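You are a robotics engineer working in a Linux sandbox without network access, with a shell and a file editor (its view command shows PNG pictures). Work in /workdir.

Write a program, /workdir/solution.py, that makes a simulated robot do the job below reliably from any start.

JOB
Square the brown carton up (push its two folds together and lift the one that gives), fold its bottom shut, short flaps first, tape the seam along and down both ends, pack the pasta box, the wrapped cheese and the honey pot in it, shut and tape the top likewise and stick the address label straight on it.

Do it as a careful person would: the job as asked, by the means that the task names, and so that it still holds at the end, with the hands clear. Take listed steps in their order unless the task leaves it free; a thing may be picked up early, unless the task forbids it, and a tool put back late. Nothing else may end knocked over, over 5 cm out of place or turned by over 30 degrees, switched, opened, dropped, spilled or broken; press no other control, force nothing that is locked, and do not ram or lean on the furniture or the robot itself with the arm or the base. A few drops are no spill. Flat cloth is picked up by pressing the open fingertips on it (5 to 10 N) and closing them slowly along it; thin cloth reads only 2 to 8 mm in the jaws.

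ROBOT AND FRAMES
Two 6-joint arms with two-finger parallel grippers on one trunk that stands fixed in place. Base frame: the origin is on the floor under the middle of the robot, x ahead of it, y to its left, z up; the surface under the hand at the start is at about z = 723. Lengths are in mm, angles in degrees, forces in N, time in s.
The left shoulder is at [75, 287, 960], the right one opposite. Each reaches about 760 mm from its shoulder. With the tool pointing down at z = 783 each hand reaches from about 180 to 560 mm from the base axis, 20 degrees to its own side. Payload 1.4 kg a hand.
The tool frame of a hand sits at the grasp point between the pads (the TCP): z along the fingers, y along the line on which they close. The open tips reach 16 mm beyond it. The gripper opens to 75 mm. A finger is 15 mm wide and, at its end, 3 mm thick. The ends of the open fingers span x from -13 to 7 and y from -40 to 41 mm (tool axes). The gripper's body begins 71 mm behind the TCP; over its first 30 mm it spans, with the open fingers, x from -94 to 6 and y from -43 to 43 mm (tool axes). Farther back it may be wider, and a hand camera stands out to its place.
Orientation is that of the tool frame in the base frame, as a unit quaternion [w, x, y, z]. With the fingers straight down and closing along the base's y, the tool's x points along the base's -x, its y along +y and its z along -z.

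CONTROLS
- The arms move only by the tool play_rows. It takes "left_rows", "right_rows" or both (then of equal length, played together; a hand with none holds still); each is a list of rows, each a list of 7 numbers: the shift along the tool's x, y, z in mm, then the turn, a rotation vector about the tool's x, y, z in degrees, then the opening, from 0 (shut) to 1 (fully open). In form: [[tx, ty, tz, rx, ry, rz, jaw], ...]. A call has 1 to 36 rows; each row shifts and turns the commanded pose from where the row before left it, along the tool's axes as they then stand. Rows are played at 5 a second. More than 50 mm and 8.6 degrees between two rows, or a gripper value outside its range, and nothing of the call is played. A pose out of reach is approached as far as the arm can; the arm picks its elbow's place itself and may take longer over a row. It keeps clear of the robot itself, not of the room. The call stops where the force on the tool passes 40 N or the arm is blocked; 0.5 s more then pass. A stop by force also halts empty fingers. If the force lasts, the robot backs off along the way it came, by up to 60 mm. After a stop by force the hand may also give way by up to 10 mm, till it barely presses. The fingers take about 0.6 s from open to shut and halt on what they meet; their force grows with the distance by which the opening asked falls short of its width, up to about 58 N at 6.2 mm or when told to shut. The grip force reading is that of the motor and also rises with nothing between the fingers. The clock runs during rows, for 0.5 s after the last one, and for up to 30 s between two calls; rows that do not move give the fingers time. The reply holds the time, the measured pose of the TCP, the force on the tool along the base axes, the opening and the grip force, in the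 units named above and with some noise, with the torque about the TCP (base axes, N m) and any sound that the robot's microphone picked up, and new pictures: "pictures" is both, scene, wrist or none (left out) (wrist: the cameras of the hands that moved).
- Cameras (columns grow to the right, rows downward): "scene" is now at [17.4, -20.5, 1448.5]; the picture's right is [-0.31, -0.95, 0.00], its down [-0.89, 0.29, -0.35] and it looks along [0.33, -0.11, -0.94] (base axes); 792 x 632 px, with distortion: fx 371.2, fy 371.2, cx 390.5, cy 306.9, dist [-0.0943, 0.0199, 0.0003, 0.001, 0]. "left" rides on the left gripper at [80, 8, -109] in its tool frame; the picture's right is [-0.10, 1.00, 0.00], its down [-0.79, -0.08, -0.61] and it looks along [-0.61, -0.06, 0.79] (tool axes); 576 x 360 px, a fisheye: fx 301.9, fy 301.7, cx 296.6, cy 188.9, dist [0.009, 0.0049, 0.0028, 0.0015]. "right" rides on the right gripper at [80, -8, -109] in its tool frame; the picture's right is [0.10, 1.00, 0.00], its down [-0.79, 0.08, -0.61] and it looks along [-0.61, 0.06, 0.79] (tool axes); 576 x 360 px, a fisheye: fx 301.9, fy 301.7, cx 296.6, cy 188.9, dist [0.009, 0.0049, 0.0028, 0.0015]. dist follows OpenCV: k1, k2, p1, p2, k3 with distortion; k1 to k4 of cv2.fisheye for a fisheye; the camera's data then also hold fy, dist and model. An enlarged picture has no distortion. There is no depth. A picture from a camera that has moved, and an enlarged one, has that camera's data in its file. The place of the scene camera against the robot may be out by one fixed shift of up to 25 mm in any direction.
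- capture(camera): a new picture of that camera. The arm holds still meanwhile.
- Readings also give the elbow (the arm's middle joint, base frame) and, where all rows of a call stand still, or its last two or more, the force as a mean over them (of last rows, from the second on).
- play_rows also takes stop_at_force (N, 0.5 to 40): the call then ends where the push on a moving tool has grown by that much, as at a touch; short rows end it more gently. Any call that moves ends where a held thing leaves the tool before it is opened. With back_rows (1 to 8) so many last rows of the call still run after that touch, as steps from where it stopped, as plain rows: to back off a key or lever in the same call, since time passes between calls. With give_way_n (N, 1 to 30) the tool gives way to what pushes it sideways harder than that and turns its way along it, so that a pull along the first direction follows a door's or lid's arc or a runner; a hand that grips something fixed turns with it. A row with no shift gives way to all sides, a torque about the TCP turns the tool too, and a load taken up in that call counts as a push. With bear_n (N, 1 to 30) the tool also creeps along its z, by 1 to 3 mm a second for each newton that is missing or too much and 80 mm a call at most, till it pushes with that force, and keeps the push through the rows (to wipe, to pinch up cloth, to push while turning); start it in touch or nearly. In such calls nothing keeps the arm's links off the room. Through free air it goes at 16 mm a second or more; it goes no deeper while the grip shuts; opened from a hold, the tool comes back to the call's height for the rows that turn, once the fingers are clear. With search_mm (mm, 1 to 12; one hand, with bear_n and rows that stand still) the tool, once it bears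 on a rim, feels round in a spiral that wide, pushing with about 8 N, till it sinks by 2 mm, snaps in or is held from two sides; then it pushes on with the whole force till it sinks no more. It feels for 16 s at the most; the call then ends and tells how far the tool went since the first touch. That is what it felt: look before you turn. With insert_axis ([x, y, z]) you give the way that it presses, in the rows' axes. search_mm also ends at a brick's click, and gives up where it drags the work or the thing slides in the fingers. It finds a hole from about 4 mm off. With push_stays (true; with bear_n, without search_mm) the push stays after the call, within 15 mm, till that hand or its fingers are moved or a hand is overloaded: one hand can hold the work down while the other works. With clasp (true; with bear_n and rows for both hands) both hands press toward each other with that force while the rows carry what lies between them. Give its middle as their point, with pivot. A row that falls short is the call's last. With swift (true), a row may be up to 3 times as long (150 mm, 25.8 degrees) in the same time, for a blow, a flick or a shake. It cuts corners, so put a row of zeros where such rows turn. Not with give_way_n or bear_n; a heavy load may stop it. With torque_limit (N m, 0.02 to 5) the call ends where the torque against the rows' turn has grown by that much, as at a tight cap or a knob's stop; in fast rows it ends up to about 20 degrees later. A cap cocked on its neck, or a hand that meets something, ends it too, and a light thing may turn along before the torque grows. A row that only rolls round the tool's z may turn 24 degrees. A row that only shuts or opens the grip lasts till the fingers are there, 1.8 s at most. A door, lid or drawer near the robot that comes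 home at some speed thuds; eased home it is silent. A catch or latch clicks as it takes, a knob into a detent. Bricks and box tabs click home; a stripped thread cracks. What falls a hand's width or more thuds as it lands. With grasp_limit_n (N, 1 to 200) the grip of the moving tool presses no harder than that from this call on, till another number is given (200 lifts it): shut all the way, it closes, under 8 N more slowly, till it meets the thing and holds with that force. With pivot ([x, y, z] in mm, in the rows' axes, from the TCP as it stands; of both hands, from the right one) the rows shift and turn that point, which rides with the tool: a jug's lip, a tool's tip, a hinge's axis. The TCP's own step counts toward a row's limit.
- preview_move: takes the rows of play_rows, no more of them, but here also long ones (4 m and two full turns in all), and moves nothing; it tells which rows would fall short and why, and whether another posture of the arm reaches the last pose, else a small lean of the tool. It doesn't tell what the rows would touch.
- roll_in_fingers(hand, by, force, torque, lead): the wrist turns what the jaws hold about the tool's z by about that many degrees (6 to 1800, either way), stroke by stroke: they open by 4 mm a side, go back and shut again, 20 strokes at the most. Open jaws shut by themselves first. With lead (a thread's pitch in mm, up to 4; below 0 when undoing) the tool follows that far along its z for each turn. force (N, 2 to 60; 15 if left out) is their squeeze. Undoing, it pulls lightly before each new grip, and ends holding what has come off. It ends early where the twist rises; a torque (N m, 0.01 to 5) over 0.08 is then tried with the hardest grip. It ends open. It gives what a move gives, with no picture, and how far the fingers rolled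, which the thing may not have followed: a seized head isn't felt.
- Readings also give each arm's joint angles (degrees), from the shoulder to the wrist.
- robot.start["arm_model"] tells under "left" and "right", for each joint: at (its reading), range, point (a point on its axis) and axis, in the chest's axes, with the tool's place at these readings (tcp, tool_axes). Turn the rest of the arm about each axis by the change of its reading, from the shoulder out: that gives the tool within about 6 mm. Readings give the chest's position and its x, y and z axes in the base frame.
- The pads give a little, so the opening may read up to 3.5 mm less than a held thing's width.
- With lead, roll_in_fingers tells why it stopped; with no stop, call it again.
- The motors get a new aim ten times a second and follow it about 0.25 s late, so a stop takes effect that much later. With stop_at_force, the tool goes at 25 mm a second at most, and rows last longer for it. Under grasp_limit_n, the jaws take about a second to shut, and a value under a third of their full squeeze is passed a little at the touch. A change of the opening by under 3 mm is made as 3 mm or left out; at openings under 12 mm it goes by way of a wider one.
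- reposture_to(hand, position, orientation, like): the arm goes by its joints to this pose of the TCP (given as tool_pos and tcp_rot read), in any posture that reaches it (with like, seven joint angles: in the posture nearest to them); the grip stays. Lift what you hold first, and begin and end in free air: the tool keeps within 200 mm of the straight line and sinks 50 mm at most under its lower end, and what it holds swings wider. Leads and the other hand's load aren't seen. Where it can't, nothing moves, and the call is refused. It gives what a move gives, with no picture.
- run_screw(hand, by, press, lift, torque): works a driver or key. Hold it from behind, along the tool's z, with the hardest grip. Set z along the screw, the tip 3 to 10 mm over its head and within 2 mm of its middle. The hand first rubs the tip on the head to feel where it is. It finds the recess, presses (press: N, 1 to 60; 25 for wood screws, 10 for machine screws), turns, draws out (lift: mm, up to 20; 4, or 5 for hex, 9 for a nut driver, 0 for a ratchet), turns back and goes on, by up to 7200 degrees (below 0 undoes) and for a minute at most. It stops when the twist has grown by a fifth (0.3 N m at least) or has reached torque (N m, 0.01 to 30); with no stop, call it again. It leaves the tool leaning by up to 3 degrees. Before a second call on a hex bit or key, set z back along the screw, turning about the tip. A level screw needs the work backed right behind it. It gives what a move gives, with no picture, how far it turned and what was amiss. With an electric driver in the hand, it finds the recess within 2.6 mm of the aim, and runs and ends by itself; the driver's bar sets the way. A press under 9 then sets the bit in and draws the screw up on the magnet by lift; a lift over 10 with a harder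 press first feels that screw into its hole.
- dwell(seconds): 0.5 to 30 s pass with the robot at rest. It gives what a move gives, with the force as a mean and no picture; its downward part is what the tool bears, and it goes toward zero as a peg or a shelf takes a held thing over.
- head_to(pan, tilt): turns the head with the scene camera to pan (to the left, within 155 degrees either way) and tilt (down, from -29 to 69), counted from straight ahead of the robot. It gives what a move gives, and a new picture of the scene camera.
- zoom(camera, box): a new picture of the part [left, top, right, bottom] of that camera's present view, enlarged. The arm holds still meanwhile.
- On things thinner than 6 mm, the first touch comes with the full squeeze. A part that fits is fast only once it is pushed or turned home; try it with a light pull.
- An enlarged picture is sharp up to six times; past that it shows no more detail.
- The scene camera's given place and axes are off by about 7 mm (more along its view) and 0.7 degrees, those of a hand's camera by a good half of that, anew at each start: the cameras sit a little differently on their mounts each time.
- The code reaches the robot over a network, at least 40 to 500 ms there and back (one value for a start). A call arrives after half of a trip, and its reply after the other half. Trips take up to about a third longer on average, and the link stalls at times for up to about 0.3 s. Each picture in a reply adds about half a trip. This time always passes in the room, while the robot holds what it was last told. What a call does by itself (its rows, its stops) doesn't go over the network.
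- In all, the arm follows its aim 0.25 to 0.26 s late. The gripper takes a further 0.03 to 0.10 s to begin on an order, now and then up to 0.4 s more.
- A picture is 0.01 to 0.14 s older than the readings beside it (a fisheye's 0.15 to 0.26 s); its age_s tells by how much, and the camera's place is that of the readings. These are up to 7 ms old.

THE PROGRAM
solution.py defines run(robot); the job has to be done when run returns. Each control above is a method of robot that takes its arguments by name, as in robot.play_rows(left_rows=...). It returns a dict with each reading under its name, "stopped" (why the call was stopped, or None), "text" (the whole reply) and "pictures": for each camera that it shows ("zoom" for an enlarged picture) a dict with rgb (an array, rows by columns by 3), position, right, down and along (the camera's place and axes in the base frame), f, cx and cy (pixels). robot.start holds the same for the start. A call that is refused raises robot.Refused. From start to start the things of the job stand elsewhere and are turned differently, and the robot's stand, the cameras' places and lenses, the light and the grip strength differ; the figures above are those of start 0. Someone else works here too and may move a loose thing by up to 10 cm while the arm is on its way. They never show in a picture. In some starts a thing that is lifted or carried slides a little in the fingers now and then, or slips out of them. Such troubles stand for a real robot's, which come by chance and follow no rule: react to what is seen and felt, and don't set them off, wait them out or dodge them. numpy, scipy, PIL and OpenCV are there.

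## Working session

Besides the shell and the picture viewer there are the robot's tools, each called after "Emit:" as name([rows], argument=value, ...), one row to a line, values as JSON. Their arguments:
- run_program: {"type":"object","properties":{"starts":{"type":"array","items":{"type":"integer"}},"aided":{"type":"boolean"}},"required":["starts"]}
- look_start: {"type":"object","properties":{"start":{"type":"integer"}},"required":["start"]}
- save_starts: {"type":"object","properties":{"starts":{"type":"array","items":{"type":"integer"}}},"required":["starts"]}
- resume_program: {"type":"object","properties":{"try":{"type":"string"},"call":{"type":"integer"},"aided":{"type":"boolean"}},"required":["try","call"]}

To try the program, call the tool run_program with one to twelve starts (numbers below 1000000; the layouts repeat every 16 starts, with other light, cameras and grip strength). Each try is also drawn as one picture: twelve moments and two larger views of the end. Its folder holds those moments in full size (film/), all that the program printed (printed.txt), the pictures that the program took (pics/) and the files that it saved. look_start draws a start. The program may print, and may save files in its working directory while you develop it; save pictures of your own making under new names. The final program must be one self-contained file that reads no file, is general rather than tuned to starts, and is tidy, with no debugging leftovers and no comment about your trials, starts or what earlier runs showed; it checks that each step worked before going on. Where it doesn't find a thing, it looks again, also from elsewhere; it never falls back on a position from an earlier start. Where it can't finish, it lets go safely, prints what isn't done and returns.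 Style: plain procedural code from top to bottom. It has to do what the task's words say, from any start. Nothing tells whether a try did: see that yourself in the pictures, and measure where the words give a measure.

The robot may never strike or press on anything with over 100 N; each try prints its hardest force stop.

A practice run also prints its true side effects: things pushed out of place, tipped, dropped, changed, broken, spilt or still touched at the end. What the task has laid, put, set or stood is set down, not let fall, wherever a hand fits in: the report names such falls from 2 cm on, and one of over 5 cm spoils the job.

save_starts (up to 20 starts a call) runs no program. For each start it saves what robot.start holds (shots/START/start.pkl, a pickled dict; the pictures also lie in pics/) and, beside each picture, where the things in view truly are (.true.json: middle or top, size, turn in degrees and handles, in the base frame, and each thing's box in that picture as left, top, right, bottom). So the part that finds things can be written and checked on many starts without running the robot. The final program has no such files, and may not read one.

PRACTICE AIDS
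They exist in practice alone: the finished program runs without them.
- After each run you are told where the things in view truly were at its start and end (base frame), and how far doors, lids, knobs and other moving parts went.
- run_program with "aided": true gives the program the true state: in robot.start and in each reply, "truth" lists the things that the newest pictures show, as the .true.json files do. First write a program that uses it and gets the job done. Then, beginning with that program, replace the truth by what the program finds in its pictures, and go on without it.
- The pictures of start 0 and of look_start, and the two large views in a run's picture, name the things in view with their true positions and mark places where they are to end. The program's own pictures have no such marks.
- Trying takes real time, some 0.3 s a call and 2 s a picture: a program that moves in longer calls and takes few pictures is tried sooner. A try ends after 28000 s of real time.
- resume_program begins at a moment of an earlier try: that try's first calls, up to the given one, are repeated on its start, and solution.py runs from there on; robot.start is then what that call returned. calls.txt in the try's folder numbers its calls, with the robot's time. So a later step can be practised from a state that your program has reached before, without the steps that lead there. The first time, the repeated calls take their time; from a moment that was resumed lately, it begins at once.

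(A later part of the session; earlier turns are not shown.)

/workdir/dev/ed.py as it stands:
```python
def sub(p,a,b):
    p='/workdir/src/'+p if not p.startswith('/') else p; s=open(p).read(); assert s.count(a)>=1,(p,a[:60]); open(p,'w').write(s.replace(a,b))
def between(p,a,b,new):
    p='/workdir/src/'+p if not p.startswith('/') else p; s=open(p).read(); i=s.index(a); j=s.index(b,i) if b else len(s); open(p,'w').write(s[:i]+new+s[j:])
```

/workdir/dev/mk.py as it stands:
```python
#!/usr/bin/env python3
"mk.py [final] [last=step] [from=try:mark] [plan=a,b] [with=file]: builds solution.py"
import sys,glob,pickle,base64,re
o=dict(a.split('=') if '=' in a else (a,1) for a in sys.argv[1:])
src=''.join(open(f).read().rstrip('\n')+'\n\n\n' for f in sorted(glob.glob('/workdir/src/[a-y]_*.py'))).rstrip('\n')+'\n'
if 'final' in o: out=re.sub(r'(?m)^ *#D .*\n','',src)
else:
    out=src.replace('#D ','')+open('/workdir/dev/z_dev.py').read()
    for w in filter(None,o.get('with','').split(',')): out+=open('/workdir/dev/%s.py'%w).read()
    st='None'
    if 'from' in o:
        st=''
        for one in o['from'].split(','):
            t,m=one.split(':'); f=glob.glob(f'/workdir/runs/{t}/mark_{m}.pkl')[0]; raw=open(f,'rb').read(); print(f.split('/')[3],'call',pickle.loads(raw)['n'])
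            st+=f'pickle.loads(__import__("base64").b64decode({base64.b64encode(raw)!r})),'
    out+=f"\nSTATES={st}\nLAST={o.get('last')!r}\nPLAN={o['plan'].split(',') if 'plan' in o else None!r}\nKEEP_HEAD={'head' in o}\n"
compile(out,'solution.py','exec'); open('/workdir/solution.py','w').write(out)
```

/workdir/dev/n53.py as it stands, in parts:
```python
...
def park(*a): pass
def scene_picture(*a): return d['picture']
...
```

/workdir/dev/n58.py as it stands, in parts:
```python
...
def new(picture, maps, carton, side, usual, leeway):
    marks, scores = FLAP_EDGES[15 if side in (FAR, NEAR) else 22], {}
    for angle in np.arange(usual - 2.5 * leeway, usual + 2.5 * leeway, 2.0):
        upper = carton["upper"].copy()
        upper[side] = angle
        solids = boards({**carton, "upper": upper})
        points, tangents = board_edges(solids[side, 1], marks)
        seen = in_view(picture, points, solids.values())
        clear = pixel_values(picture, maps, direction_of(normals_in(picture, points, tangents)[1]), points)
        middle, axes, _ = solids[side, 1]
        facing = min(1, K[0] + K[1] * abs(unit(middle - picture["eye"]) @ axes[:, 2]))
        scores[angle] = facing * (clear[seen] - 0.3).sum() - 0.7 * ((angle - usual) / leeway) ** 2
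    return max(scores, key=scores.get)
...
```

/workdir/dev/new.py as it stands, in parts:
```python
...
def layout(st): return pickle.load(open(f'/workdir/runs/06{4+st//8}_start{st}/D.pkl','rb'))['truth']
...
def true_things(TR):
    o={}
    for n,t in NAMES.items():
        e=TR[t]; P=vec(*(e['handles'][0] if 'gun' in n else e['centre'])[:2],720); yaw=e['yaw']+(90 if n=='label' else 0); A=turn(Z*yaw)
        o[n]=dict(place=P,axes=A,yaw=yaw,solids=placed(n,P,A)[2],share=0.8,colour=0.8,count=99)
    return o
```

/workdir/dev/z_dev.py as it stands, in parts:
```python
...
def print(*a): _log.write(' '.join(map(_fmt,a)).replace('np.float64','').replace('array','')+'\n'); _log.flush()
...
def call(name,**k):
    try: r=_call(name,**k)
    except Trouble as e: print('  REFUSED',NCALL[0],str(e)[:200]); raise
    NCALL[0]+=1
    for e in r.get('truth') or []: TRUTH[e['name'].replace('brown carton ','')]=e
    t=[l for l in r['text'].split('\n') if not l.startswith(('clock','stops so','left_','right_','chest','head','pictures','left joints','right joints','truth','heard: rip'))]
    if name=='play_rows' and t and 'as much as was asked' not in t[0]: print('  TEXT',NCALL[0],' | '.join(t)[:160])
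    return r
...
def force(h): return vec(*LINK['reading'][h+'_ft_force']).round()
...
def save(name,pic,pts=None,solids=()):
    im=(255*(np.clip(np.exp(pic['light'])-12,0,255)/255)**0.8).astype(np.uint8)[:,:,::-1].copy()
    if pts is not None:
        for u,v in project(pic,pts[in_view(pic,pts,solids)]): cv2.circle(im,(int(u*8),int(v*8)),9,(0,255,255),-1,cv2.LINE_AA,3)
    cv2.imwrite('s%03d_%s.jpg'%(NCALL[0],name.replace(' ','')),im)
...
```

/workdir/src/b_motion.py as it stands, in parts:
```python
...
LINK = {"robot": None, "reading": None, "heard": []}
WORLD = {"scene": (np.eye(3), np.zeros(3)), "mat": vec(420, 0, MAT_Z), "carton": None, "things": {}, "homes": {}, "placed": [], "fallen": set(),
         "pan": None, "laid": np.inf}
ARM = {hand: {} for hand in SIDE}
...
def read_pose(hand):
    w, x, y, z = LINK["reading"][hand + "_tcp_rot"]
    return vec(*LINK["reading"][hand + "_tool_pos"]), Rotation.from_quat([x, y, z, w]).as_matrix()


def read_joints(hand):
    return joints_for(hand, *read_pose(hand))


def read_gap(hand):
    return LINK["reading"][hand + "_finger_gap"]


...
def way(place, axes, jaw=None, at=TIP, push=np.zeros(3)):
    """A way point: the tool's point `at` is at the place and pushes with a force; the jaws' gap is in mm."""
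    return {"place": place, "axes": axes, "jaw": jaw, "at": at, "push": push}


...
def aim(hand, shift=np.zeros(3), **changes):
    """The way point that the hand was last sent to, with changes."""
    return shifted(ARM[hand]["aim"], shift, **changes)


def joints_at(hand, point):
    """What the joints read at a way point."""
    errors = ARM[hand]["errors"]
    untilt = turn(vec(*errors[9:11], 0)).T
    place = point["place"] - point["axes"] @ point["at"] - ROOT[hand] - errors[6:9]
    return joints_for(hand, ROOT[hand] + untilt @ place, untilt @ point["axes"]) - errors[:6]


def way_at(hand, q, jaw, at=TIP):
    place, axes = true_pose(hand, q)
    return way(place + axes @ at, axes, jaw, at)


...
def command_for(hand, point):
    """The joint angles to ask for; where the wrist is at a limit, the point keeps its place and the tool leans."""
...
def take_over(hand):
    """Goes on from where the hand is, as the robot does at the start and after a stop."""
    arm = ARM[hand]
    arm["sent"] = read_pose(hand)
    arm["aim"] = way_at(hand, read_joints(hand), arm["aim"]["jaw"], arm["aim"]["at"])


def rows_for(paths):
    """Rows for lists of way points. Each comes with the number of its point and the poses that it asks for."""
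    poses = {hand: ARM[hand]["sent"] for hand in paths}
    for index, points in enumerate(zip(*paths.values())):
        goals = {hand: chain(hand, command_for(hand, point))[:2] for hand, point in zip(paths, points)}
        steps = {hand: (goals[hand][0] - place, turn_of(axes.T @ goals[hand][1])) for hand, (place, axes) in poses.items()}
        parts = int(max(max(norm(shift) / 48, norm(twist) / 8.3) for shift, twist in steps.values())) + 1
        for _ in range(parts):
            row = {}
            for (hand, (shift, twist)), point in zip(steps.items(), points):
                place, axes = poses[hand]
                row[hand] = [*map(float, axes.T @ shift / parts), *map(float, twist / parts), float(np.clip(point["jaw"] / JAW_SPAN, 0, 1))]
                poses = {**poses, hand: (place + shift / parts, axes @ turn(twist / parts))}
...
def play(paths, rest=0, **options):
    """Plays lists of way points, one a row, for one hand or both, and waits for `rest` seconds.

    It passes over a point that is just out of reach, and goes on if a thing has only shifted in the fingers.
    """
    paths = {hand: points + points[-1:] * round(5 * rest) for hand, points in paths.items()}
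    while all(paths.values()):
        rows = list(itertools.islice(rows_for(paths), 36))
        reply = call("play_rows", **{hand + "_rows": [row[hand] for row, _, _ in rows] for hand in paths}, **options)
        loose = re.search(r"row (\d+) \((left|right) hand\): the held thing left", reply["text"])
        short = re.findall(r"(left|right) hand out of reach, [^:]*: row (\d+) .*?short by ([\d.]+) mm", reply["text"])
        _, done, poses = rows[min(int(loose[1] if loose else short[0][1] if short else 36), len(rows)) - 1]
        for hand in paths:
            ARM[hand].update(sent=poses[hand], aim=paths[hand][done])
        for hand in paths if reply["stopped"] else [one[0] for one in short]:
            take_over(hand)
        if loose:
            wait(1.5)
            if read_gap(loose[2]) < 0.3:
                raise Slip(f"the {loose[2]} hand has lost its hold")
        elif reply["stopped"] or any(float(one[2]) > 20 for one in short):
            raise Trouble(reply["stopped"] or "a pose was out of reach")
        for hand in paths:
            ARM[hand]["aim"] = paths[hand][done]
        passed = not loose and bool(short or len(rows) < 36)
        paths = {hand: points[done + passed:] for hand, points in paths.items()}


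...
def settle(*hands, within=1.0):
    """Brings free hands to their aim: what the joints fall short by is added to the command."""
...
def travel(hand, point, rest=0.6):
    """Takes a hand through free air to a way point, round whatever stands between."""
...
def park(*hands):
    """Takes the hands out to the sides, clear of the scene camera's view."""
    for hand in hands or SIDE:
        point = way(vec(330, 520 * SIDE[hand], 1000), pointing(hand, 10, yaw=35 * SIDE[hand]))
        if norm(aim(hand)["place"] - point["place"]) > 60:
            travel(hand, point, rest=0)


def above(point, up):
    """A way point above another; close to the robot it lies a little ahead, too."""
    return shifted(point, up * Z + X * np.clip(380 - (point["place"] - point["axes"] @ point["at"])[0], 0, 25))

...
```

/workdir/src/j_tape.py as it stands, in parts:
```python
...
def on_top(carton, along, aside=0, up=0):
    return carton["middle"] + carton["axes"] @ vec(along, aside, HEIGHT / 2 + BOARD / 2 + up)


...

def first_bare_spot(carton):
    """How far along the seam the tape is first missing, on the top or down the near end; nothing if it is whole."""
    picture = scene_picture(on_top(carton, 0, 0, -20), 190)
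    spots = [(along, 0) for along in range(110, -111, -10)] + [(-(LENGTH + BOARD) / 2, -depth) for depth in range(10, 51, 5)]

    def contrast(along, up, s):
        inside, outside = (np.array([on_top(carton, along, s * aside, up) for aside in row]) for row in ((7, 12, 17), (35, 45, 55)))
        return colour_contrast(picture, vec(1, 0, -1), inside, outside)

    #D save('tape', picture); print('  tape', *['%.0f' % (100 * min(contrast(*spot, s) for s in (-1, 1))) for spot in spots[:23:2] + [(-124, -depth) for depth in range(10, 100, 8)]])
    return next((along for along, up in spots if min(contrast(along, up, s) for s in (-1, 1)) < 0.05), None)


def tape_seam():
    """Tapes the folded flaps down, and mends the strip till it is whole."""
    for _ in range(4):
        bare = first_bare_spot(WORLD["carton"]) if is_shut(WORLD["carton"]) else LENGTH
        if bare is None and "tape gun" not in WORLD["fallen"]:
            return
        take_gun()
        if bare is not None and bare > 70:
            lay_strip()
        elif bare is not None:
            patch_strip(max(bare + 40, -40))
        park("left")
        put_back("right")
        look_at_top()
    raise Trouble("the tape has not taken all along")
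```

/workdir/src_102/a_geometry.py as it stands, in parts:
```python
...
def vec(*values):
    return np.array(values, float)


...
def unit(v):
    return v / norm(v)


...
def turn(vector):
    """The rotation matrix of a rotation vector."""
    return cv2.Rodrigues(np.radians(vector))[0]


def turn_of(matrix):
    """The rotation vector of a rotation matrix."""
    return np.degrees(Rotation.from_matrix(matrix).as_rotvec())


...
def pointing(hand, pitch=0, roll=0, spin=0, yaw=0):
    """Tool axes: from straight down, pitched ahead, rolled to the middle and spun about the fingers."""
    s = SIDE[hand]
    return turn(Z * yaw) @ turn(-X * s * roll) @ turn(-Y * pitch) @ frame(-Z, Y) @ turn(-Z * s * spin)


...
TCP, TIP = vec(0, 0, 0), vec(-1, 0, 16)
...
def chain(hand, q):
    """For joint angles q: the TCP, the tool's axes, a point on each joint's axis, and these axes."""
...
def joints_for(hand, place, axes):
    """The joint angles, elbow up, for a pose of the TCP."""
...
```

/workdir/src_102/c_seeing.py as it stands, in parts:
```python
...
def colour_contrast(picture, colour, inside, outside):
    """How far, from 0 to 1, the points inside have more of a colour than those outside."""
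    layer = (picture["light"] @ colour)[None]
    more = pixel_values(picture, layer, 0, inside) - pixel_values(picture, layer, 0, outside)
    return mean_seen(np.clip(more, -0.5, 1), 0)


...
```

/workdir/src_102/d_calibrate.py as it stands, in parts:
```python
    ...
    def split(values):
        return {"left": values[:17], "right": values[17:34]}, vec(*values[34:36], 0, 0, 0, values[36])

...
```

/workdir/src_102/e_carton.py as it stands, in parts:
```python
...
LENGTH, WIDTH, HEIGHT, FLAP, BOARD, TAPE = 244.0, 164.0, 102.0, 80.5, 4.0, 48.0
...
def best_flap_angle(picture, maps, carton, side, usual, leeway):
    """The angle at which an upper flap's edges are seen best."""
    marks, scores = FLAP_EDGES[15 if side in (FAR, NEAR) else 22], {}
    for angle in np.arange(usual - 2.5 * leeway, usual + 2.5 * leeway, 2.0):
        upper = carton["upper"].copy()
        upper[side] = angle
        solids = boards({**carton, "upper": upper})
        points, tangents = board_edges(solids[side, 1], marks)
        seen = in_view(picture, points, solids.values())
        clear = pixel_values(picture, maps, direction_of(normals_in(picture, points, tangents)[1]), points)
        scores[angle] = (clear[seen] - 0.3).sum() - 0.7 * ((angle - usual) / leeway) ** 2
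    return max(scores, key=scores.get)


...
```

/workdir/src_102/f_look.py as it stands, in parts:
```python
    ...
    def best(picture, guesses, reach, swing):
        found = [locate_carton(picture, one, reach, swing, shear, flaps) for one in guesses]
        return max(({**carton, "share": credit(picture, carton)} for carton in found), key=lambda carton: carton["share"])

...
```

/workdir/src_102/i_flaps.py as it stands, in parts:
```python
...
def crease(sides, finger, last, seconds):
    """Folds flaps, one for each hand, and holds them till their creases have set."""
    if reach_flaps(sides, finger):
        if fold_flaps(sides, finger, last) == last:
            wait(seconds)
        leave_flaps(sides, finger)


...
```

```bash
cd /workdir && cat > dev/x7.py <<'E'
def raw(rows):
    r=call('play_rows',right_rows=[list(map(float,x)) for x in rows]); return r
def show(tag): print(tag,read_pose('right')[0],read_joints('right'),force('right'))
def probe():
    h='right'; WORLD['mat']=vec(410,-15,723); park('left')
    for spin,extra in ((95,0),(95,4),(95,0),(95,4)):
        take_over(h)
        start=way(vec(420,-330,830),pointing(h,0,0,spin),0,TCP)
        WORLD['things']={'x':{'solids':[]}}
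        travel(h,start); settle(h); show('start')
        z=[0,0,0,0,0,0,0]
        raw([[0,0,15,0,0,0,0]]*6+[z]*2); raw([[0,0,4,0,0,0,0]]*5+[z]*3); show(' pressed')
        s=-1 if read_joints(h)[5]>0 else 1
        for k in range(extra):
            r=raw([[0,0,0,0,0,-s*8,0]]*6); show('  turned')
        raw([z]*3); show(' rest')
        raw([[0,0,-11,0,0,0,0]]*10+[z]*5); show(' lifted')
        raw([[0,0,0,0,0,s*5,0]]*6+[z]*5); show(' back 30')
E
python3 dev/mk.py plan=probe with=x7 && sed -n '/^def run/,$p' dev/z_dev.py | cut -c1-220
```

```text
def run(robot):
    begin(robot); steps=[s for s in STEPS]
    names=[s[1].__name__ for s in steps]; names[5]='tape_bottom'; names[9]='tape_top'; first=0
    if STATES:
        seen={e['name'].replace('brown carton ',''):e for e in robot.start.get('truth') or []}
        STATE=min(STATES,key=lambda s:abs(s['clock']-robot.start['clock'])+sum(norm(vec(*e['centre'])-vec(*s['T'][n]['centre'])) for n,e in seen.items() if 'centre' in e and 'centre' in s['T'].get(n,{})))
        print('FROM',STATE['name'],STATE['n'])
        for h in SIDE: ARM[h].update(STATE['ARM'][h])
        WORLD.update(STATE['WORLD']); LINK['heard']=STATE['heard']; TRUTH.update(STATE['T']); NCALL[0]=STATE['n']
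        if STATE['name'] in names: first=names.index(STATE['name'])+1
    todo=[(n,globals()[n]) for n in PLAN] if PLAN else list(zip(names,[s[1] for s in steps]))[first:]
    try:
        for name,step in todo:
            if not carry_out(name,step): print('FAILED',name,NCALL[0]); break
            mark(name)
            if name==LAST: break
        else: print('END')
    except Exception: print('CRASH',traceback.format_exc()[-700:])
    if not KEEP_HEAD: call('head_to',pan=150,tilt=0)
NAMES={'tape gun':'red tape gun','label':'address label'}
def seen_thing(name,t,n=1):
    e=TRUTH.get(NAMES.get(name,name)); d='?'
    if e: d='%s %.0f'%((t['place']-vec(*(e['handles'][0] if 'gun' in name else e['centre'])))[:2].round(),wrapped(t['yaw']-e['yaw']-(90 if name=='label' else 0),180)*(name!='honey pot'))
    print('  saw',name[:7],n,t['place'][:2].round(),round(t['yaw']),'err',d,'%.2f %.2f'%(t['share'],t['colour']),t['count'])
def seen_carton(picture,guess,c,near,far,shear,flaps):
    e=carton_edges(c,bent_creases(c)); save('carton',picture,e[0],e[2]); stash('carton',picture=picture,guess=guess,found=c,shear=shear,flaps=flaps)
    print('  carton #%d'%NCALL[0],c['middle'].round(),'yaw %.0f sh %.0f'%(yaw_of(c),c['shear']),c['upper'].round(),'%.2f %.2f c%.2f'%(near['share'],far['share'],credit(picture,{**c,'share':1})),'|',true_carton(),angles()
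def true_grasp():
    if 'red tape gun' not in TRUTH: return ''
    refresh(); e=TRUTH['red tape gun']; p,R=pose_of('right'); a,b=vec(*e['handles'][0]),vec(*e['centre'])
    return 'true',R.T@(a-p),R.T@(b-a)
def in_carton(name):
    try:
        P=[T(f'{k} {e} flap','pivot') for k in('front','back') for e in('bottom','top')]; yaw=wrapped(heading(T('front bottom flap','axis')),180); e=TRUTH[name]
        return 'true',((vec(*e['centre'])-np.mean(P,0))@turn(Z*yaw)).round(),round(wrapped(e['yaw']-yaw,180)),e.get('tilt')
    except KeyError: return '?'

def roller(tag,*a):
    c=WORLD['carton']; t='?'
    if TRUTH:
        refresh(); e=TRUTH['red tape gun']; H=vec(*e['handles'][0]); d=unit(vec(*e['centre'])-H); G=pose_of('right')[1]@ARM['right']['load']['pose'][1]
        G=Rotation.from_rotvec(np.cross(G@unit(vec(93.4,17.5,0)),d)).as_matrix()@G; R=H+G@vec(235,-34,0)
        P=[T(f'{k} {e} flap','pivot') for k in('front','back') for e in('bottom','top')]; yaw=wrapped(heading(T('front bottom flap','axis')),180)
        t=((R-np.mean(P,0))@turn(Z*yaw)-53*Z).round()
    print(' ',tag,'#%d'%NCALL[0],*a,'read',roller_at(c).round(),'true',t,'rip',heard('rip'),heard('snap'),'|',true_carton(),angles()[5:])

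def far_end():
    c=WORLD['carton']; P=on_top(c,124,0,-25); best=None
    for d in (150,120):
      for az in (30,45,60):
        for el in (20,35,50):
          for sp in range(-180,180,30):
            v=turn(Z*(yaw_of(c)+az))@vec(cos(el),0,sin(el))
            for tilt in (0,25):
              w=way(P+v*d,frame(-v,Z)@turn(Z*sp)@turn(Y*(38-tilt)),0,vec(80,8,-109)); e=ease('left',[w],obstacles())
              if e>6 and (best is None or (cos(az)*cos(el),e)>best[0]): best=((cos(az)*cos(el),e),w)
    if best: travel('left',best[1],rest=1); save('far',hand_picture('left')); park()
def lab(tag):
    e='?'
    if TRUTH: refresh(); e=TRUTH['address label']; e=in_carton('address label'),e['foot_top_z']
    print(' ',tag,'#%d'%NCALL[0],e,'gap',read_gap('left'),read_gap('right'),off('left'),off('right'),force('right')); shot(tag,where('left')+40*X,110)
def held(name,tag):
    if not TRUTH: return
    h=GOODS[name]['hand']; pic=hand_picture(h); refresh(); e=TRUTH[name]; p,R=pose_of(h); L=ARM[h]['load']
    save(tag,pic); stash(tag+name[:3],picture=pic,rgb=(np.exp(pic['light'])-12).clip(0,255).astype(np.uint8),load=L,pose=(p,R))
    print('  held',tag,'#%d'%NCALL[0],'in hand',(R.T@(vec(*e['centre'])-p)).round(),'model',L['middle'].round(),'tilt',e.get('tilt'),off(h),read_gap(h),in_carton(name))
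def troubled(step,e):
    print('RETRY',step.__name__,NCALL[0],str(e)[:110])
    try: tell('fail'); shot('fail')
    except Exception: pass
```

Emit:
run_program(starts=[6], aided=true)

```text
start 6: the program ran to its end; ended at 85 s after 43 calls; force stops 5, the hardest at 62 N; side effects: none; picture: runs/105_start6/film.png
truly, at the start (base frame, mm): brown carton middle [367.0, 33.0, 725.0], turned -83.0 degrees; pasta box middle [402.0, 379.0, 750.0], turned 109.0 degrees; brown carton inside top [323.0, 27.0, 806.0], turned -83.0 degrees; wrapped cheese middle [277.0, 313.0, 740.0], turned -92.0 degrees; honey pot middle [313.0, -483.0, 751.0], turned 83.0 degrees; address label middle [539.0, 347.0, 795.0], turned -113.0 degrees; brown carton back bottom flap middle [295.0, -137.0, 734.0], turned to 0.0 degrees (shut 90.0, open 0.0); brown carton front bottom flap middle [277.0, 22.0, 725.0], turned to 0.0 degrees (shut 90.0, open 0.0); brown carton left bottom flap middle [276.0, 62.0, 731.0], turned to 0.0 degrees (shut 90.0, open 0.0); brown carton back wall middle [386.0, -126.0, 734.0], turned to 178.0 degrees (shut 90.0, open 0.0); brown carton left wall middle [362.0, 72.0, 731.0], turned to 2.0 degrees (shut 90.0, open 0.0); brown carton back top flap middle [477.0, -115.0, 734.0], turned to 0.0 degrees (shut 90.0, open 0.0); brown carton front top flap middle [458.0, 43.0, 725.0], turned to 0.0 degrees (shut 90.0, open 0.0); brown carton left top flap middle [449.0, 83.0, 731.0], turned to 0.0 degrees (shut 90.0, open 0.0); red tape gun middle [418.0, -326.0, 749.0], turned -1.0 degrees; label feeder middle [563.0, 337.0, 757.0], turned -113.0 degrees
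truly, at the end (base frame, mm): brown carton middle [367.0, 33.0, 725.0], turned -83.0 degrees; pasta box middle [402.0, 379.0, 750.0], turned 109.0 degrees; brown carton inside top [323.0, 27.0, 806.0], turned -83.0 degrees; wrapped cheese middle [277.0, 313.0, 740.0], turned -92.0 degrees; honey pot middle [313.0, -483.0, 751.0], turned 83.0 degrees; address label middle [539.0, 347.0, 795.0], turned -113.0 degrees; red tape gun middle [419.0, -325.0, 749.0], turned -1.0 degrees; brown carton right wall middle [391.0, -166.0, 728.0], turned to 2.0 degrees (shut 90.0, open 0.0); brown carton right top flap middle [478.0, -156.0, 728.0], turned to -0.0 degrees (shut 90.0, open 0.0); brown carton right bottom flap middle [304.0, -176.0, 728.0], turned to -0.0 degrees (shut 90.0, open 0.0); brown carton back wall middle [386.0, -126.0, 734.0], turned to 178.0 degrees (shut 90.0, open 0.0); brown carton back top flap middle [477.0, -115.0, 734.0], turned to 0.0 degrees (shut 90.0, open 0.0); brown carton back bottom flap middle [295.0, -137.0, 734.0], turned to 0.0 degrees (shut 90.0, open 0.0); carton leaflet middle [727.0, -203.0, 853.0], turned -90.0 degrees; label feeder middle [563.0, 337.0, 757.0], turned -113.0 degrees; brown carton front top flap middle [458.0, 43.0, 725.0], turned to 0.0 degrees (shut 90.0, open 0.0)
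truly, parts that move: brown carton back bottom flap turns from 90 (shut) to 0 (open) degrees: 0 at the start, 0 to 0 on the way, 0 at the end; brown carton front bottom flap turns from 90 (shut) to 0 (open) degrees: 0 at the start, 0 to 0 on the way, 0 at the end; brown carton left bottom flap turns from 90 (shut) to 0 (open) degrees: 0 at the start, 0 to 0 on the way, 0 at the end; brown carton back wall turns from 90 (shut) to 0 (open) degrees: 178 at the start, 178 to 178 on the way, 178 at the end; brown carton left wall turns from 90 (shut) to 0 (open) degrees: 2 at the start, 2 to 2 on the way, 2 at the end; brown carton back top flap turns from 90 (shut) to 0 (open) degrees: 0 at the start, 0 to 0 on the way, 0 at the end; brown carton front top flap turns from 90 (shut) to 0 (open) degrees: 0 at the start, 0 to 0 on the way, 0 at the end; brown carton left top flap turns from 90 (shut) to 0 (open) degrees: 0 at the start, 0 to 0 on the way, 0 at the end
```

```bash
cd /workdir && cut -c1-150 runs/105_start6/log.txt | head -12; sed -i 's/vec(420,-330,830)/vec(440,-450,830)/; s/raw(\[\[0,0,15,0,0,0,0\]\]\*6+\[z\]\*2); raw(\[\[0,0,4,0,0,0,0\]\]\*5+\[z\]\*3)/raw([[0,0,14,0,0,0,0]]*6+[z]*2); raw([[0,0,4,0,0,0,0]]*5+[z]*3)/; s/((95,0),(95,4),(95,0),(95,4))/((-65,0),(-65,4),(-65,0),(-65,4))/' dev/x7.py && python3 dev/mk.py plan=probe with=x7 && python3 - <<'E'
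exec(open('/workdir/dev/new.py').read())
for s in (-95,-65,65,95): print(s,joints_at('right',way(vec(440,-450,830),pointing('right',0,0,s),0,TCP)))
for n,t in true_things(layout(6)).items(): print(n,t['place'],t['yaw'])
E
```

```text
start [ 420.  -330.9  831.9] [-11.8  27.9 104.5  47.9  90.1  83.1] [-0. -0. -3.]
  TEXT 5 stopped in row 6 (right hand): the force on the tool passed its limit at 40 N (the readings are from after the stop); the commanded pose is n
 pressed [ 411.3 -328.6  781.4] [-12.1  33.9 108.7  39.5  89.2  82.9] [-0. -5. 32.]
 rest [ 411.3 -328.6  781.4] [-12.1  33.9 108.7  39.5  89.2  82.9] [-1. -6. 32.]
 lifted [ 419.3 -329.6  877.3] [-11.8  24.7  98.1  58.5  89.8  82.9] [ 3. -1. -2.]
 back 30 [ 419.5 -331.   879.6] [-10.7  28.6  91.7  60.6  89.9  54.9] [-6.  1. -2.]
start [ 419.2 -329.9  832.1] [-11.7  27.6 104.9  47.7  90.   83.5] [-0.  0. -2.]
  TEXT 13 stopped in row 6 (right hand): the force on the tool passed its limit at 62 N (the readings are from after the stop); the commanded pose is 
 pressed [ 411.1 -329.2  781.5] [-13.   34.4 108.2  40.   87.6  82.5] [-3. -6. 33.]
  TEXT 15 right hand out of reach, approached as far as the arm can: row 5 (row 5: joint 6 at its end (1 is at the shoulder); short by 1.0 mm and 6.0 
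  turned [ 414.8 -329.9  781.4] [-12.6  30.2 115.4  36.1  87.  115.6] [-3. -7. 34.]
  TEXT 16 right hand out of reach, approached as far as the arm can: row 1 (row 1: joint 6 at its end (1 is at the shoulder); short by 1.0 mm and 8.0 
-95 [ -15.8   33.1   96.7   50.2   90.  -110.8]
-65 [-15.4  37.7  89.1  53.3  90.  -80.4]
65 [-25.5  43.7  78.6  57.7  90.   39.5]
95 [-27.3  39.7  85.6  54.7  90.   67.7]
pasta box [402. 379. 720.] 109.0
wrapped cheese [277. 313. 720.] -92.0
honey pot [ 313. -483.  720.] 83.0
tape gun [ 325. -342.  720.] -1.0
label [539. 347. 720.] -23.0
```

```bash
cd /workdir && cut -c1-130 runs/105_start6/log.txt | sed -n 10,24p
```

```text
  TEXT 15 right hand out of reach, approached as far as the arm can: row 5 (row 5: joint 6 at its end (1 is at the shoulder); shor
  turned [ 414.8 -329.9  781.4] [-12.6  30.2 115.4  36.1  87.  115.6] [-3. -7. 34.]
  TEXT 16 right hand out of reach, approached as far as the arm can: row 1 (row 1: joint 6 at its end (1 is at the shoulder); shor
  turned [ 414.7 -330.4  781.4] [-12.8  30.1 115.5  36.   86.8 116.1] [-3. -5. 34.]
  TEXT 17 right hand out of reach, approached as far as the arm can: row 1 (row 1: joint 6 at its end (1 is at the shoulder); shor
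  turned [ 414.9 -330.5  781.5] [-12.8  30.1 115.6  35.9  86.6 116.5] [-2. -5. 34.]
  TEXT 18 right hand out of reach, approached as far as the arm can: row 1 (row 1: joint 6 at its end (1 is at the shoulder); shor
  turned [ 414.9 -330.7  781.5] [-13.   30.1 115.6  36.   86.4 116.5] [-4. -4. 33.]
 rest [ 414.9 -330.7  781.5] [-13.   30.1 115.6  36.   86.4 116.6] [-5. -4. 34.]
 lifted [ 416.4 -337.6  877.3] [-13.3  19.7 105.4  56.9  87.9 116.9] [ 1. -0. -3.]
 back 30 [ 417.4 -339.1  878.5] [-14.2  24.2  99.   58.7  88.   86.7] [-6.  2.  0.]
start [ 419.9 -330.6  832.6] [-11.8  27.5 104.9  47.5  90.1  83.2] [ 1. -0.  2.]
  TEXT 25 stopped in row 6 (right hand): the force on the tool passed its limit at 55 N (the readings are from after the stop); th
 pressed [ 411.1 -328.   781.5] [-12.6  34.2 108.4  39.8  88.   82.1] [-0. -5. 30.]
 rest [ 411.1 -328.   781.5] [-12.6  34.2 108.4  39.8  88.   82.1] [-2. -5. 32.]
```

```bash
cd /workdir && cat > dev/x7.py <<'E'
def raw(rows):
    r=call('play_rows',right_rows=[list(map(float,x)) for x in rows]); return r
def show(tag): print(tag,read_pose('right')[0]-ARM['right']['sent'][0],read_joints('right')-joints_for('right',*ARM['right']['sent']),LINK['reading']['clock'],read_gap('right'))
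def probe():
    h='right'; WORLD['mat']=vec(410,-15,723); park(); z=[0]*6+[0.5]
    def wiggle():
        raw([[0,0,-15,0,0,0,.5]]*2+[[0,0,15,0,0,0,.5]]*2+[z]*6)
    wiggle(); show('in step'); wiggle(); show('in step')
    for k in range(3):
        raw([[3,2,4,1,1,1,.5]]*2+[z]*4); show('shifted')
        p,R=ARM[h]['sent']; x,y,zz,w=Rotation.from_matrix(R).as_quat()
        r=call('reposture_to',hand=h,position=list(map(float,p)),orientation=[float(v) for v in (w,x,y,zz)],like=LINK['reading']['right_joint angles']); show('reposture')
        print([l for l in r['text'].split('\n') if not l.startswith(('clock','left_','right_','chest','head','truth'))])
        wiggle(); show(' wiggled')
        for d in (0,1):
            q=joints_for(h,p,R); need=118-q[5]; s=-1
            for over in (-0.4,0.4,1.0,2.0):
                r=call('preview_move',right_rows=[[0,0,0,0,0,float((need+over)*(1 if d else -1)),.5]]); 
                print('   preview',d,over,r['text'][:110].replace('\n',' | ')) if k==0 or d else 0
E
python3 dev/mk.py plan=probe with=x7
```

```text
(no output)
```

Emit:
run_program(starts=[6], aided=true)

```text
start 6: the program ran to its end; ended at 34 s after 39 calls; force stops 0; side effects: none; picture: runs/106_start6/film.png
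truly, at the start (base frame, mm): brown carton middle [367.0, 33.0, 725.0], turned -83.0 degrees; pasta box middle [402.0, 379.0, 750.0], turned 109.0 degrees; brown carton inside top [323.0, 27.0, 806.0], turned -83.0 degrees; wrapped cheese middle [277.0, 313.0, 740.0], turned -92.0 degrees; honey pot middle [313.0, -483.0, 751.0], turned 83.0 degrees; address label middle [539.0, 347.0, 795.0], turned -113.0 degrees; brown carton back bottom flap middle [295.0, -137.0, 734.0], turned to 0.0 degrees (shut 90.0, open 0.0); brown carton front bottom flap middle [277.0, 22.0, 725.0], turned to 0.0 degrees (shut 90.0, open 0.0); brown carton left bottom flap middle [276.0, 62.0, 731.0], turned to 0.0 degrees (shut 90.0, open 0.0); brown carton back wall middle [386.0, -126.0, 734.0], turned to 178.0 degrees (shut 90.0, open 0.0); brown carton left wall middle [362.0, 72.0, 731.0], turned to 2.0 degrees (shut 90.0, open 0.0); brown carton back top flap middle [477.0, -115.0, 734.0], turned to 0.0 degrees (shut 90.0, open 0.0); brown carton front top flap middle [458.0, 43.0, 725.0], turned to 0.0 degrees (shut 90.0, open 0.0); brown carton left top flap middle [449.0, 83.0, 731.0], turned to 0.0 degrees (shut 90.0, open 0.0); red tape gun middle [418.0, -326.0, 749.0], turned -1.0 degrees; label feeder middle [563.0, 337.0, 757.0], turned -113.0 degrees
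truly, at the end (base frame, mm): brown carton middle [367.0, 33.0, 725.0], turned -83.0 degrees; pasta box middle [402.0, 379.0, 750.0], turned 109.0 degrees; brown carton inside top [323.0, 27.0, 806.0], turned -83.0 degrees; wrapped cheese middle [277.0, 313.0, 740.0], turned -92.0 degrees; honey pot middle [313.0, -483.0, 751.0], turned 83.0 degrees; address label middle [539.0, 347.0, 795.0], turned -113.0 degrees; red tape gun middle [418.0, -326.0, 749.0], turned -1.0 degrees; label feeder middle [563.0, 337.0, 757.0], turned -113.0 degrees; brown carton right bottom flap middle [304.0, -176.0, 728.0], turned to -0.0 degrees (shut 90.0, open 0.0)
truly, parts that move: brown carton back bottom flap turns from 90 (shut) to 0 (open) degrees: 0 at the start, 0 to 0 on the way, 0 at the end; brown carton front bottom flap turns from 90 (shut) to 0 (open) degrees: 0 at the start, 0 to 0 on the way, 0 at the end; brown carton left bottom flap turns from 90 (shut) to 0 (open) degrees: 0 at the start, 0 to 0 on the way, 0 at the end; brown carton back wall turns from 90 (shut) to 0 (open) degrees: 178 at the start, 178 to 178 on the way, 178 at the end; brown carton left wall turns from 90 (shut) to 0 (open) degrees: 2 at the start, 2 to 2 on the way, 2 at the end; brown carton back top flap turns from 90 (shut) to 0 (open) degrees: 0 at the start, 0 to 0 on the way, 0 at the end; brown carton front top flap turns from 90 (shut) to 0 (open) degrees: 0 at the start, 0 to 0 on the way, 0 at the end; brown carton left top flap turns from 90 (shut) to 0 (open) degrees: 0 at the start, 0 to 0 on the way, 0 at the end
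```

```bash
cd /workdir && cut -c1-250 runs/106_start6/log.txt
```

```text
in step [-2.1  0.9 -3.1] [ 0.1 -0.2  1.  -0.3  0.5  0.3] 10.3 38.0
in step [-2.2  0.6 -1.7] [ 0.1 -0.2  0.7 -0.1  0.6  0.3] 12.9 38.0
shifted [-1.   6.1 -8.4] [ 1.3  0.4  1.5 -0.1  2.   2.8] 14.6 38.0
reposture [ 0.3 -1.8 -0.7] [-0.   0.3 -0.2 -0.1  0.6  0.9] 15.4 38.0
[]
 wiggled [-3.1 -0.5 -2.1] [-0.3  0.1  0.4  0.2  0.3  0.3] 18.0 38.0
   preview 0 -0.4 every row is in reach
   preview 0 0.4 every row is in reach
   preview 0 1.0 every row is in reach
   preview 0 2.0 right hand would fall short: row 1 (row 1: joint 6 at its end (1 is at the shoulder); short by 1.0 mm and 3.0 
   preview 1 -0.4 every row is in reach
   preview 1 0.4 every row is in reach
   preview 1 1.0 every row is in reach
   preview 1 2.0 every row is in reach
shifted [-3.8  5.7 -8.4] [0.9 0.1 1.9 0.  1.6 2.4] 20.5 38.0
reposture [-0.8 -0.1 -1.1] [0.2 0.1 0.1 0.1 0.7 0.8] 21.3 38.0
[]
 wiggled [-2.  -1.2 -0.4] [-0.1  0.3 -0.3  0.5  0.5  0. ] 23.8 38.0
   preview 1 -0.4 every row is in reach
   preview 1 0.4 every row is in reach
   preview 1 1.0 every row is in reach
   preview 1 2.0 every row is in reach
shifted [-1.6  5.6 -6.9] [1.2 0.3 1.3 0.1 1.9 2.8] 26.0 38.0
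reposture [-1.3 -0.6 -1.3] [-0.   0.2 -0.   0.2  0.6  0.8] 26.8 38.0
[]
 wiggled [-1.7 -0.1  1.5] [-0.1  0.2 -0.6  0.8  0.3  0.5] 29.4 38.0
   preview 1 -0.4 every row is in reach
   preview 1 0.4 every row is in reach
   preview 1 1.0 every row is in reach
   preview 1 2.0 every row is in reach
MARK probe 38 t 31 20:47
END
```

```bash
cd /workdir && python3 - <<'E'
exec(open('dev/ed.py').read())
sub('b_motion.py','''    arm = ARM[hand]
    arm["sent"] = read_pose(hand)
    arm["aim"] = way_at(hand, read_joints(hand), arm["aim"]["jaw"], arm["aim"]["at"])
''','''    arm = ARM[hand]
    arm.update(sent=read_pose(hand), aim=way_at(hand, read_joints(hand), arm["aim"]["jaw"], arm["aim"]["at"]), adrift=True)


def fall_short(hand, mm, deg):
    """Goes on from the nearest pose in reach, as the robot does; it lies by so much from the pose asked for."""
    place, axes = ARM[hand]["sent"]
    near_place, near_axes = chain(hand, read_joints(hand) + command_for(hand, aim(hand)) - joints_at(hand, aim(hand)))[:2]
    ARM[hand].update(sent=(place + mm * unit(near_place - place), axes @ turn(deg * unit(turn_of(axes.T @ near_axes)))), adrift=True)


def fall_in(hand):
    """Rows are relative, so after a stop the robot's aim is known only roughly. This sets it anew."""
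    (place, axes), ARM[hand]["adrift"] = ARM[hand]["sent"], False
    call("reposture_to", hand=hand, position=place.tolist(), orientation=np.roll(Rotation.from_matrix(axes).as_quat(), 1).tolist(),
         like=LINK["reading"][hand + "_joint angles"])
''')
sub('b_motion.py','''short by ([\\d.]+) mm", reply["text"])''','''short by ([\\d.]+) mm and ([\\d.]+)", reply["text"])''')
sub('b_motion.py','''        for hand in paths if reply["stopped"] else [one[0] for one in short]:
            take_over(hand)
''','''            if reply["stopped"]:
                take_over(hand)
        for hand, _, mm, deg in [] if reply["stopped"] else short:
            fall_short(hand, float(mm), float(deg))
''')
sub('b_motion.py','''            travel(hand, point, rest=0)


def above''','''            travel(hand, point, rest=0)
        if ARM[hand]["adrift"]:
            fall_in(hand)


def above''')
sub('e_carton.py','''    """The angle at which an upper flap's edges are seen best."""''','''    """The angle at which an upper flap's edges are seen best; seen edge on, they cannot be told from its crease."""''')
sub('e_carton.py','''        scores[angle] = (clear[seen] - 0.3).sum() -''','''        middle, axes, _ = solids[side, 1]
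        facing = min(1, 0.3 + 3 * abs(unit(middle - picture["eye"]) @ axes[:, 2]))
        scores[angle] = facing * (clear[seen] - 0.3).sum() -''')
between('j_tape.py','def first_bare_spot','def tape_seam','''def first_bare_spot(carton):
    """How far along the seam the tape is first missing, on the top or down the near end; nothing if it is whole.

    Low on the end it cannot be told from the card when that lies in deep shade.
    """
    picture, end = scene_picture(on_top(carton, 0, 0, -20), 190), -(LENGTH + BOARD) / 2

    def contrast(along, up):
        rows = [[np.array([on_top(carton, along, s * aside, up) for aside in row]) for row in ((7, 12, 17), (35, 45, 55))] for s in (-1, 1)]
        return min(colour_contrast(picture, vec(1, 0, -1), *row) for row in rows)

    spots = [(along, 0) for along in range(110, -111, -10)] + [(end, -depth) for depth in range(10, 51 if contrast(end, -15) > 0.3 else 21, 5)]
    #D save('tape', picture); print('  tape', *['%.0f' % (100 * contrast(*spot)) for spot in spots[:23:2] + [(-124, -depth) for depth in range(10, 100, 8)]])
    return next((along for along, up in spots if contrast(along, up) < 0.05), None)


''')
E
sed -n '/^def first_bare_spot/,/^def tape_seam/p' src/j_tape.py | tail -8; cat src/g_square.py; python3 dev/m.py 104_start45 "s09[16]*.jpg" 2 700
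```

```text
        return min(colour_contrast(picture, vec(1, 0, -1), *row) for row in rows)

    spots = [(along, 0) for along in range(110, -111, -10)] + [(end, -depth) for depth in range(10, 51 if contrast(end, -15) > 0.3 else 21, 5)]
    #D save('tape', picture); print('  tape', *['%.0f' % (100 * contrast(*spot)) for spot in spots[:23:2] + [(-124, -depth) for depth in range(10, 100, 8)]])
    return next((along for along, up in spots if contrast(along, up) < 0.05), None)


def tape_seam():
# ---------------------------------------------------------------- squaring the carton up

ANCHOR, HOOK = vec(7, 3, 16), vec(7, -JAW_SPAN / 2, 16)
# A stance is a hand's pitch, roll and spin; an offset is a place along the folds.
STANCES = {"left": [vec(pitch, roll, spin) for spin in (0, -25, 25) for roll in (25, 15) for pitch in (10, 0, 20, 30)],
           "right": [vec(pitch, 15, 0) for pitch in (10, 0, 20, 30)]}
OFFSETS = (-10, -25, 10, -40, 25, 40)
CARRYING = {"yaw": -10, "left": vec(15, 22, 0), "right": vec(15, 15, 0)}


def hold_at(base, yaw, **more):
    """How the lying carton is held: the middle of the wall that it lies on, its heading, the hands' stances,
    and how far the right finger is above its usual height and down the wall from the fold."""
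    return {**CARRYING, "base": base, "yaw": yaw, "up": 0, "deep": 0, **more}


def lying_tube(hold, angle):
    """The carton on its side, opened by an angle."""
    axes = turn(Z * hold["yaw"]) @ ON_SIDE
    return carton_at(hold["base"] - axes[:, 0] * WIDTH / 2 * cos(angle), axes, shear=angle - 90)


def base_of(tube):
    return vec(*wall(tube, RIGHT)[0][:2], MAT_Z)


def anchor_way(hold, squeeze=0, out=0, up=0):
    """The shut left fingers at the carton's left fold, planted on the mat unless they are up."""
    left = turn(Z * hold["yaw"]) @ Y
    push = -squeeze * left if up else -0.72 * squeeze * left - (5 + 0.3 * squeeze) * Z
    return way(hold["base"] + left * (126 + out) + Z * up, pointing("left", *hold["left"], hold["yaw"]), 0, ANCHOR, push)


def hook_way(hold, angle, squeeze=0, out=0, up=0):
    """The open right fingers astride the right fold, squeezing it toward the left one."""
    left = turn(Z * hold["yaw"]) @ Y
    tip = hold["base"] - 122 * left + 3.4 * Z + (160 - hold["deep"]) * (Z * sin(angle) - left * cos(angle))
    return way(tip - left * out + Z * (up + hold["up"]), pointing("right", *hold["right"], hold["yaw"]), JAW_SPAN, HOOK,
               squeeze * unit(hold["base"] + 122 * left - tip))


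def flat_hold(flat, offset, **stances):
    return hold_at(flat["place"] + flat["axes"] @ vec(offset, 80, 0), flat["yaw"], **stances)


def raised(hold, angle):
    """The right hand pitches ahead as it goes up."""
    return {**hold, "right": hold["right"] + X * angle / 10}


def fold_stance(hand, flat, offset):
    """The best stance for a hand at its fold of the flat carton, and how well that suits it."""
    def ways(hold):
        if hand == "left":
            return [anchor_way(hold, 20, out=4), anchor_way(hold, up=45)]
        return [hook_way(hold, 2, 20, out=8, up=-4), hook_way(hold, 27), hook_way(raised(hold, 80), 80)]
    return choose(STANCES[hand], lambda stance: ease(hand, ways(flat_hold(flat, offset, **{hand: stance})), surroundings()))


def shove_flat(flat, hand):
    """Pushes the flat carton by a flap's edge, away from what stands too close on a hand's side."""
    offset, _ = choose((-70, 70, -90, 90, -115, 115), lambda offset: fold_stance(hand, flat, offset)[1])
    hold = flat_hold(flat, offset, **{hand: fold_stance(hand, flat, offset)[0]})
    start = anchor_way(hold, out=3, up=3) if hand == "left" else hook_way(hold, 2, out=5, up=-5)
    inward = -SIDE[hand] * Y
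    travel(hand, shifted(start, 60 * Z))
    move({hand: [shifted(start, 8 * Z)]}, mm=12)
    settle(hand)
    move({hand: [start, shifted(start, 50 * inward), shifted(start, 44 * inward + 10 * Z), shifted(start, 44 * inward + 90 * Z)]}, mm=9)
    park(hand)


def fold_hold(flat, first=0):
    """A hold at the folds that suits both hands, and the hand that has too little room there, if any."""
    offset, _ = choose(np.roll(OFFSETS, -first), lambda offset: min(fold_stance(hand, flat, offset)[1] for hand in SIDE), 6)
    plans = {hand: fold_stance(hand, flat, offset) for hand in SIDE}
    tight = min(SIDE, key=lambda hand: plans[hand][1])
    #D print('  folds', offset, {h: (p[0], round(p[1])) for h, p in plans.items()})
    return flat_hold(flat, offset, left=plans["left"][0], right=plans["right"][0]), tight if plans[tight][1] < 3 else None


def reach_folds(first):
    """Brings the fingers over the two folds of the flat carton."""
    for _ in range(6):
        flat = WORLD["flat"] = look_at_flat(WORLD["flat"])
        hold, tight = fold_hold(flat, first)
        if tight:
            park()
            shove_flat(flat, tight)
            continue
        travel("left", anchor_way(hold, out=3, up=45), rest=0)
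        travel("right", hook_way(hold, 2, out=8, up=40))
        if norm(look_at_flat(flat)["place"] - flat["place"]) < 5:
            return hold
    raise Trouble("the fingers find no room at the carton's folds")


def squeeze_folds(hold, angle, newtons, mm=8):
    """Pushes the folds together with the right one lifted to an angle; gives the span between the fingers."""
    move({"left": [anchor_way(hold, newtons)], "right": [hook_way(hold, angle, newtons)]}, mm=mm, rest=0.4)
    #D tell('sq', hold['up'], angle, newtons, off('left'), off('right'), norm(where("left", ANCHOR) - where("right", HOOK)), force('right'))
    return norm(where("left", ANCHOR) - where("right", HOOK))


def crack_open(hold):
    """Pushes the folds together and lifts the right one; tells whether the carton "opens", "holds" or the finger "slips"."""
    move({"left": [anchor_way(hold, out=3, up=7)]}, mm=10, rest=0.6)
    settle("left")
    move({"left": [anchor_way(hold, out=2)] * 2, "right": [hook_way(hold, 2, out=8, up=up) for up in (10, 0)]}, mm=12, rest=0.6)
    settle("right", within=0.8)
    span, outcome = squeeze_folds(hold, 2, 7, 5), "slips"
    if span > 389 and span - squeeze_folds(hold, 2, 29) < 22:
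        squeeze_folds(hold, 10, 29, 5)
        closer = span - squeeze_folds(hold, 27, 12)
        if 6 < closer < 28:
            return "opens"
        outcome = "holds" if -5 < closer <= 6 else "slips"
        squeeze_folds(hold, 8, 5)
    move({"left": [anchor_way(hold, out=3, up=up) for up in (3, 45)], "right": [hook_way(hold, 2, out=8, up=up) for up in (15, 50)]}, mm=12)
    return outcome


def raise_fold(hold, angle):
    """Lifts the right fold on from an angle till the carton is nearly square; gives the hold."""
    steps = [(now, np.interp(now, (27, 80), (12, 9))) for now in np.linspace(angle, 80, 7)]
    WORLD["carton"] = lying_tube(hold, 60)
    move({"left": [anchor_way(hold, newtons) for _, newtons in steps],
          "right": [hook_way(raised(hold, now), now, newtons) for now, newtons in steps]}, mm=10, rest=0.4)
    #D tell('open', off('left'), off('right'), force('right'))
    return raised(hold, 80)


def open_flat():
    """Opens the flat carton between the hands; gives their hold.

    It opens best when pushed at its upper layer, so the right finger goes as high as it can without slipping over.
    """
    WORLD["carton"], up = None, -1.0
    for attempt in range(12):
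        hold = {**reach_folds(attempt // 3), "up": up}
        outcome = crack_open(hold)
        if outcome == "opens":
            return raise_fold(hold, 32)
        up = wrapped(up + (1.1 if outcome == "holds" else -1.5) + 2, 9) - 2
    raise Trouble("the carton does not open")


def tube_station():
    """Where the carton has room to be leant over and stood up."""
    def room(hold):
        points = np.vstack([carton_edges(lying_tube(hold, angle), [(side, end) for side in range(4) for end in (-1, 1)])[0] for angle in (80, 136)])
        return gap_to_solids(np.column_stack([points, np.zeros(len(points))]), surroundings())
    return choose([hold_at(vec(x, y, MAT_Z), CARRYING["yaw"]) for y in range(0, -101, -10) for x in (465, 450)], room, 12)[0]


def carry_tube(hold):
    """Slides the carton, squeezed between the hands, to its station, sideways first; gives the hold as the fingers find it there."""
    station = {**tube_station(), "up": hold["up"], "deep": hold["deep"]}
    steps = [{key: hold[key] + (station[key] - hold[key]) * t for key in hold} for t in np.linspace(0, 1, 5)]
    for step, t in zip(steps, (0, 0.4, 0.8, 1, 1)):
        step["base"][1] = hold["base"][1] + (station["base"][1] - hold["base"][1]) * t
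    move({"left": [anchor_way(step, 9, up=10) for step in steps], "right": [hook_way(step, 80, 9) for step in steps]}, mm=9, deg=3, rest=0.6)
    anchor, hook = where("left", ANCHOR), where("right", HOOK)
    yaw = heading(anchor - hook) - 90
    #D tell('carried', station['base'], off('left'), off('right'), force('right'), yaw, norm((anchor - hook)[:2]))
    return {**station, "yaw": yaw, "base": vec(*anchor[:2], MAT_Z) - turn(Z * yaw) @ Y * 124}


def lean_tube(hold, angle):
    """Leans the carton's walls past upright for a while, so that they spring back to square."""
    left = turn(Z * hold["yaw"]) @ Y

    def pressed(now):
        return {**hook_way(hold, now), "push": 12 * (left * cos(now) - Z * sin(now)) + 5 * (left * sin(now) + Z * cos(now))}

    move({"left": [anchor_way(hold, out=12, up=14)], "right": [pressed(82)]}, mm=8)
    move({"left": [aim("left", -110 * aim("left")["axes"][:, 2])]})
    WORLD["carton"] = lying_tube(hold, 85)
    park("left")
    #D tell('alone', off('right'), force('right'))
    move({"right": [pressed(now) for now in np.linspace(82, angle, 7)]}, mm=10)
    wait(14)
    #D tell('leant', angle, off('right'), force('right'))
    move({"right": [hook_way(hold, now, up=5) for now in np.linspace(angle, 85, 7)]}, mm=12)
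    move({"right": [aim("right", 60 * Z)]})
    return look_at_carton(lying_tube(hold, 90), shear=8, flaps=3, or_else=[lying_tube(hold, now) for now in (50, 62, 74)])


def take_tube(tube):
    """Takes the open carton between the hands again."""
    hold, angle = hold_at(base_of(tube), yaw_of(tube), deep=15), 90 + tube["shear"]
    travel("left", anchor_way(hold, out=14, up=45), rest=0)
    travel("right", hook_way(hold, angle, out=14, up=50))
    move({"left": [anchor_way(hold, out=14, up=10), anchor_way(hold, 9, up=10)],
          "right": [hook_way(hold, angle, out=14, up=3), hook_way(hold, min(angle, 80), 9)]}, mm=9)
    return hold


def reopen(angle):
    """Opens the carton again when it has sunk back to an angle; gives the hold."""
    hold = {**fold_hold(WORLD["flat"])[0], "up": -9}
    travel("left", anchor_way(hold, out=12, up=45), rest=0)
    travel("right", hook_way(hold, angle, out=14, up=60))
    move({"left": [anchor_way(hold, out=12, up=5), anchor_way(hold, out=6)], "right": [hook_way(hold, angle, out=14, up=up) for up in (10, 0)]}, mm=9)
    if squeeze_folds(hold, angle, 12) < norm(anchor_way(hold)["place"] - hook_way(hold, angle)["place"]) - 24:
        raise Trouble("a finger has slipped over its fold")
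    return raise_fold({**hold, "up": -5}, angle + 4)


def take_and_open():
    """Takes the carton between the hands and opens it, however flat it lies; gives the hold."""
    tube = WORLD["carton"]
    if tube and tube["shear"] > -25:
        return take_tube(tube)
    if tube:
        axes = turn(Z * yaw_of(tube))
        WORLD["flat"] = {"place": base_of(tube) - 80 * axes[:, 1], "axes": axes, "yaw": yaw_of(tube)}
    return reopen(90 + tube["shear"]) if tube and tube["shear"] > -83 else open_flat()


def square_up():
    angle = 132
    for _ in range(4):
        shear = lean_tube(carry_tube(take_and_open()), angle)["shear"]
        if shear > -4:
            return
        angle = min(angle - 1.2 * shear, 152)
    if shear < -8:
        raise Trouble("the carton does not stay square")


2 (1400, 558)
```

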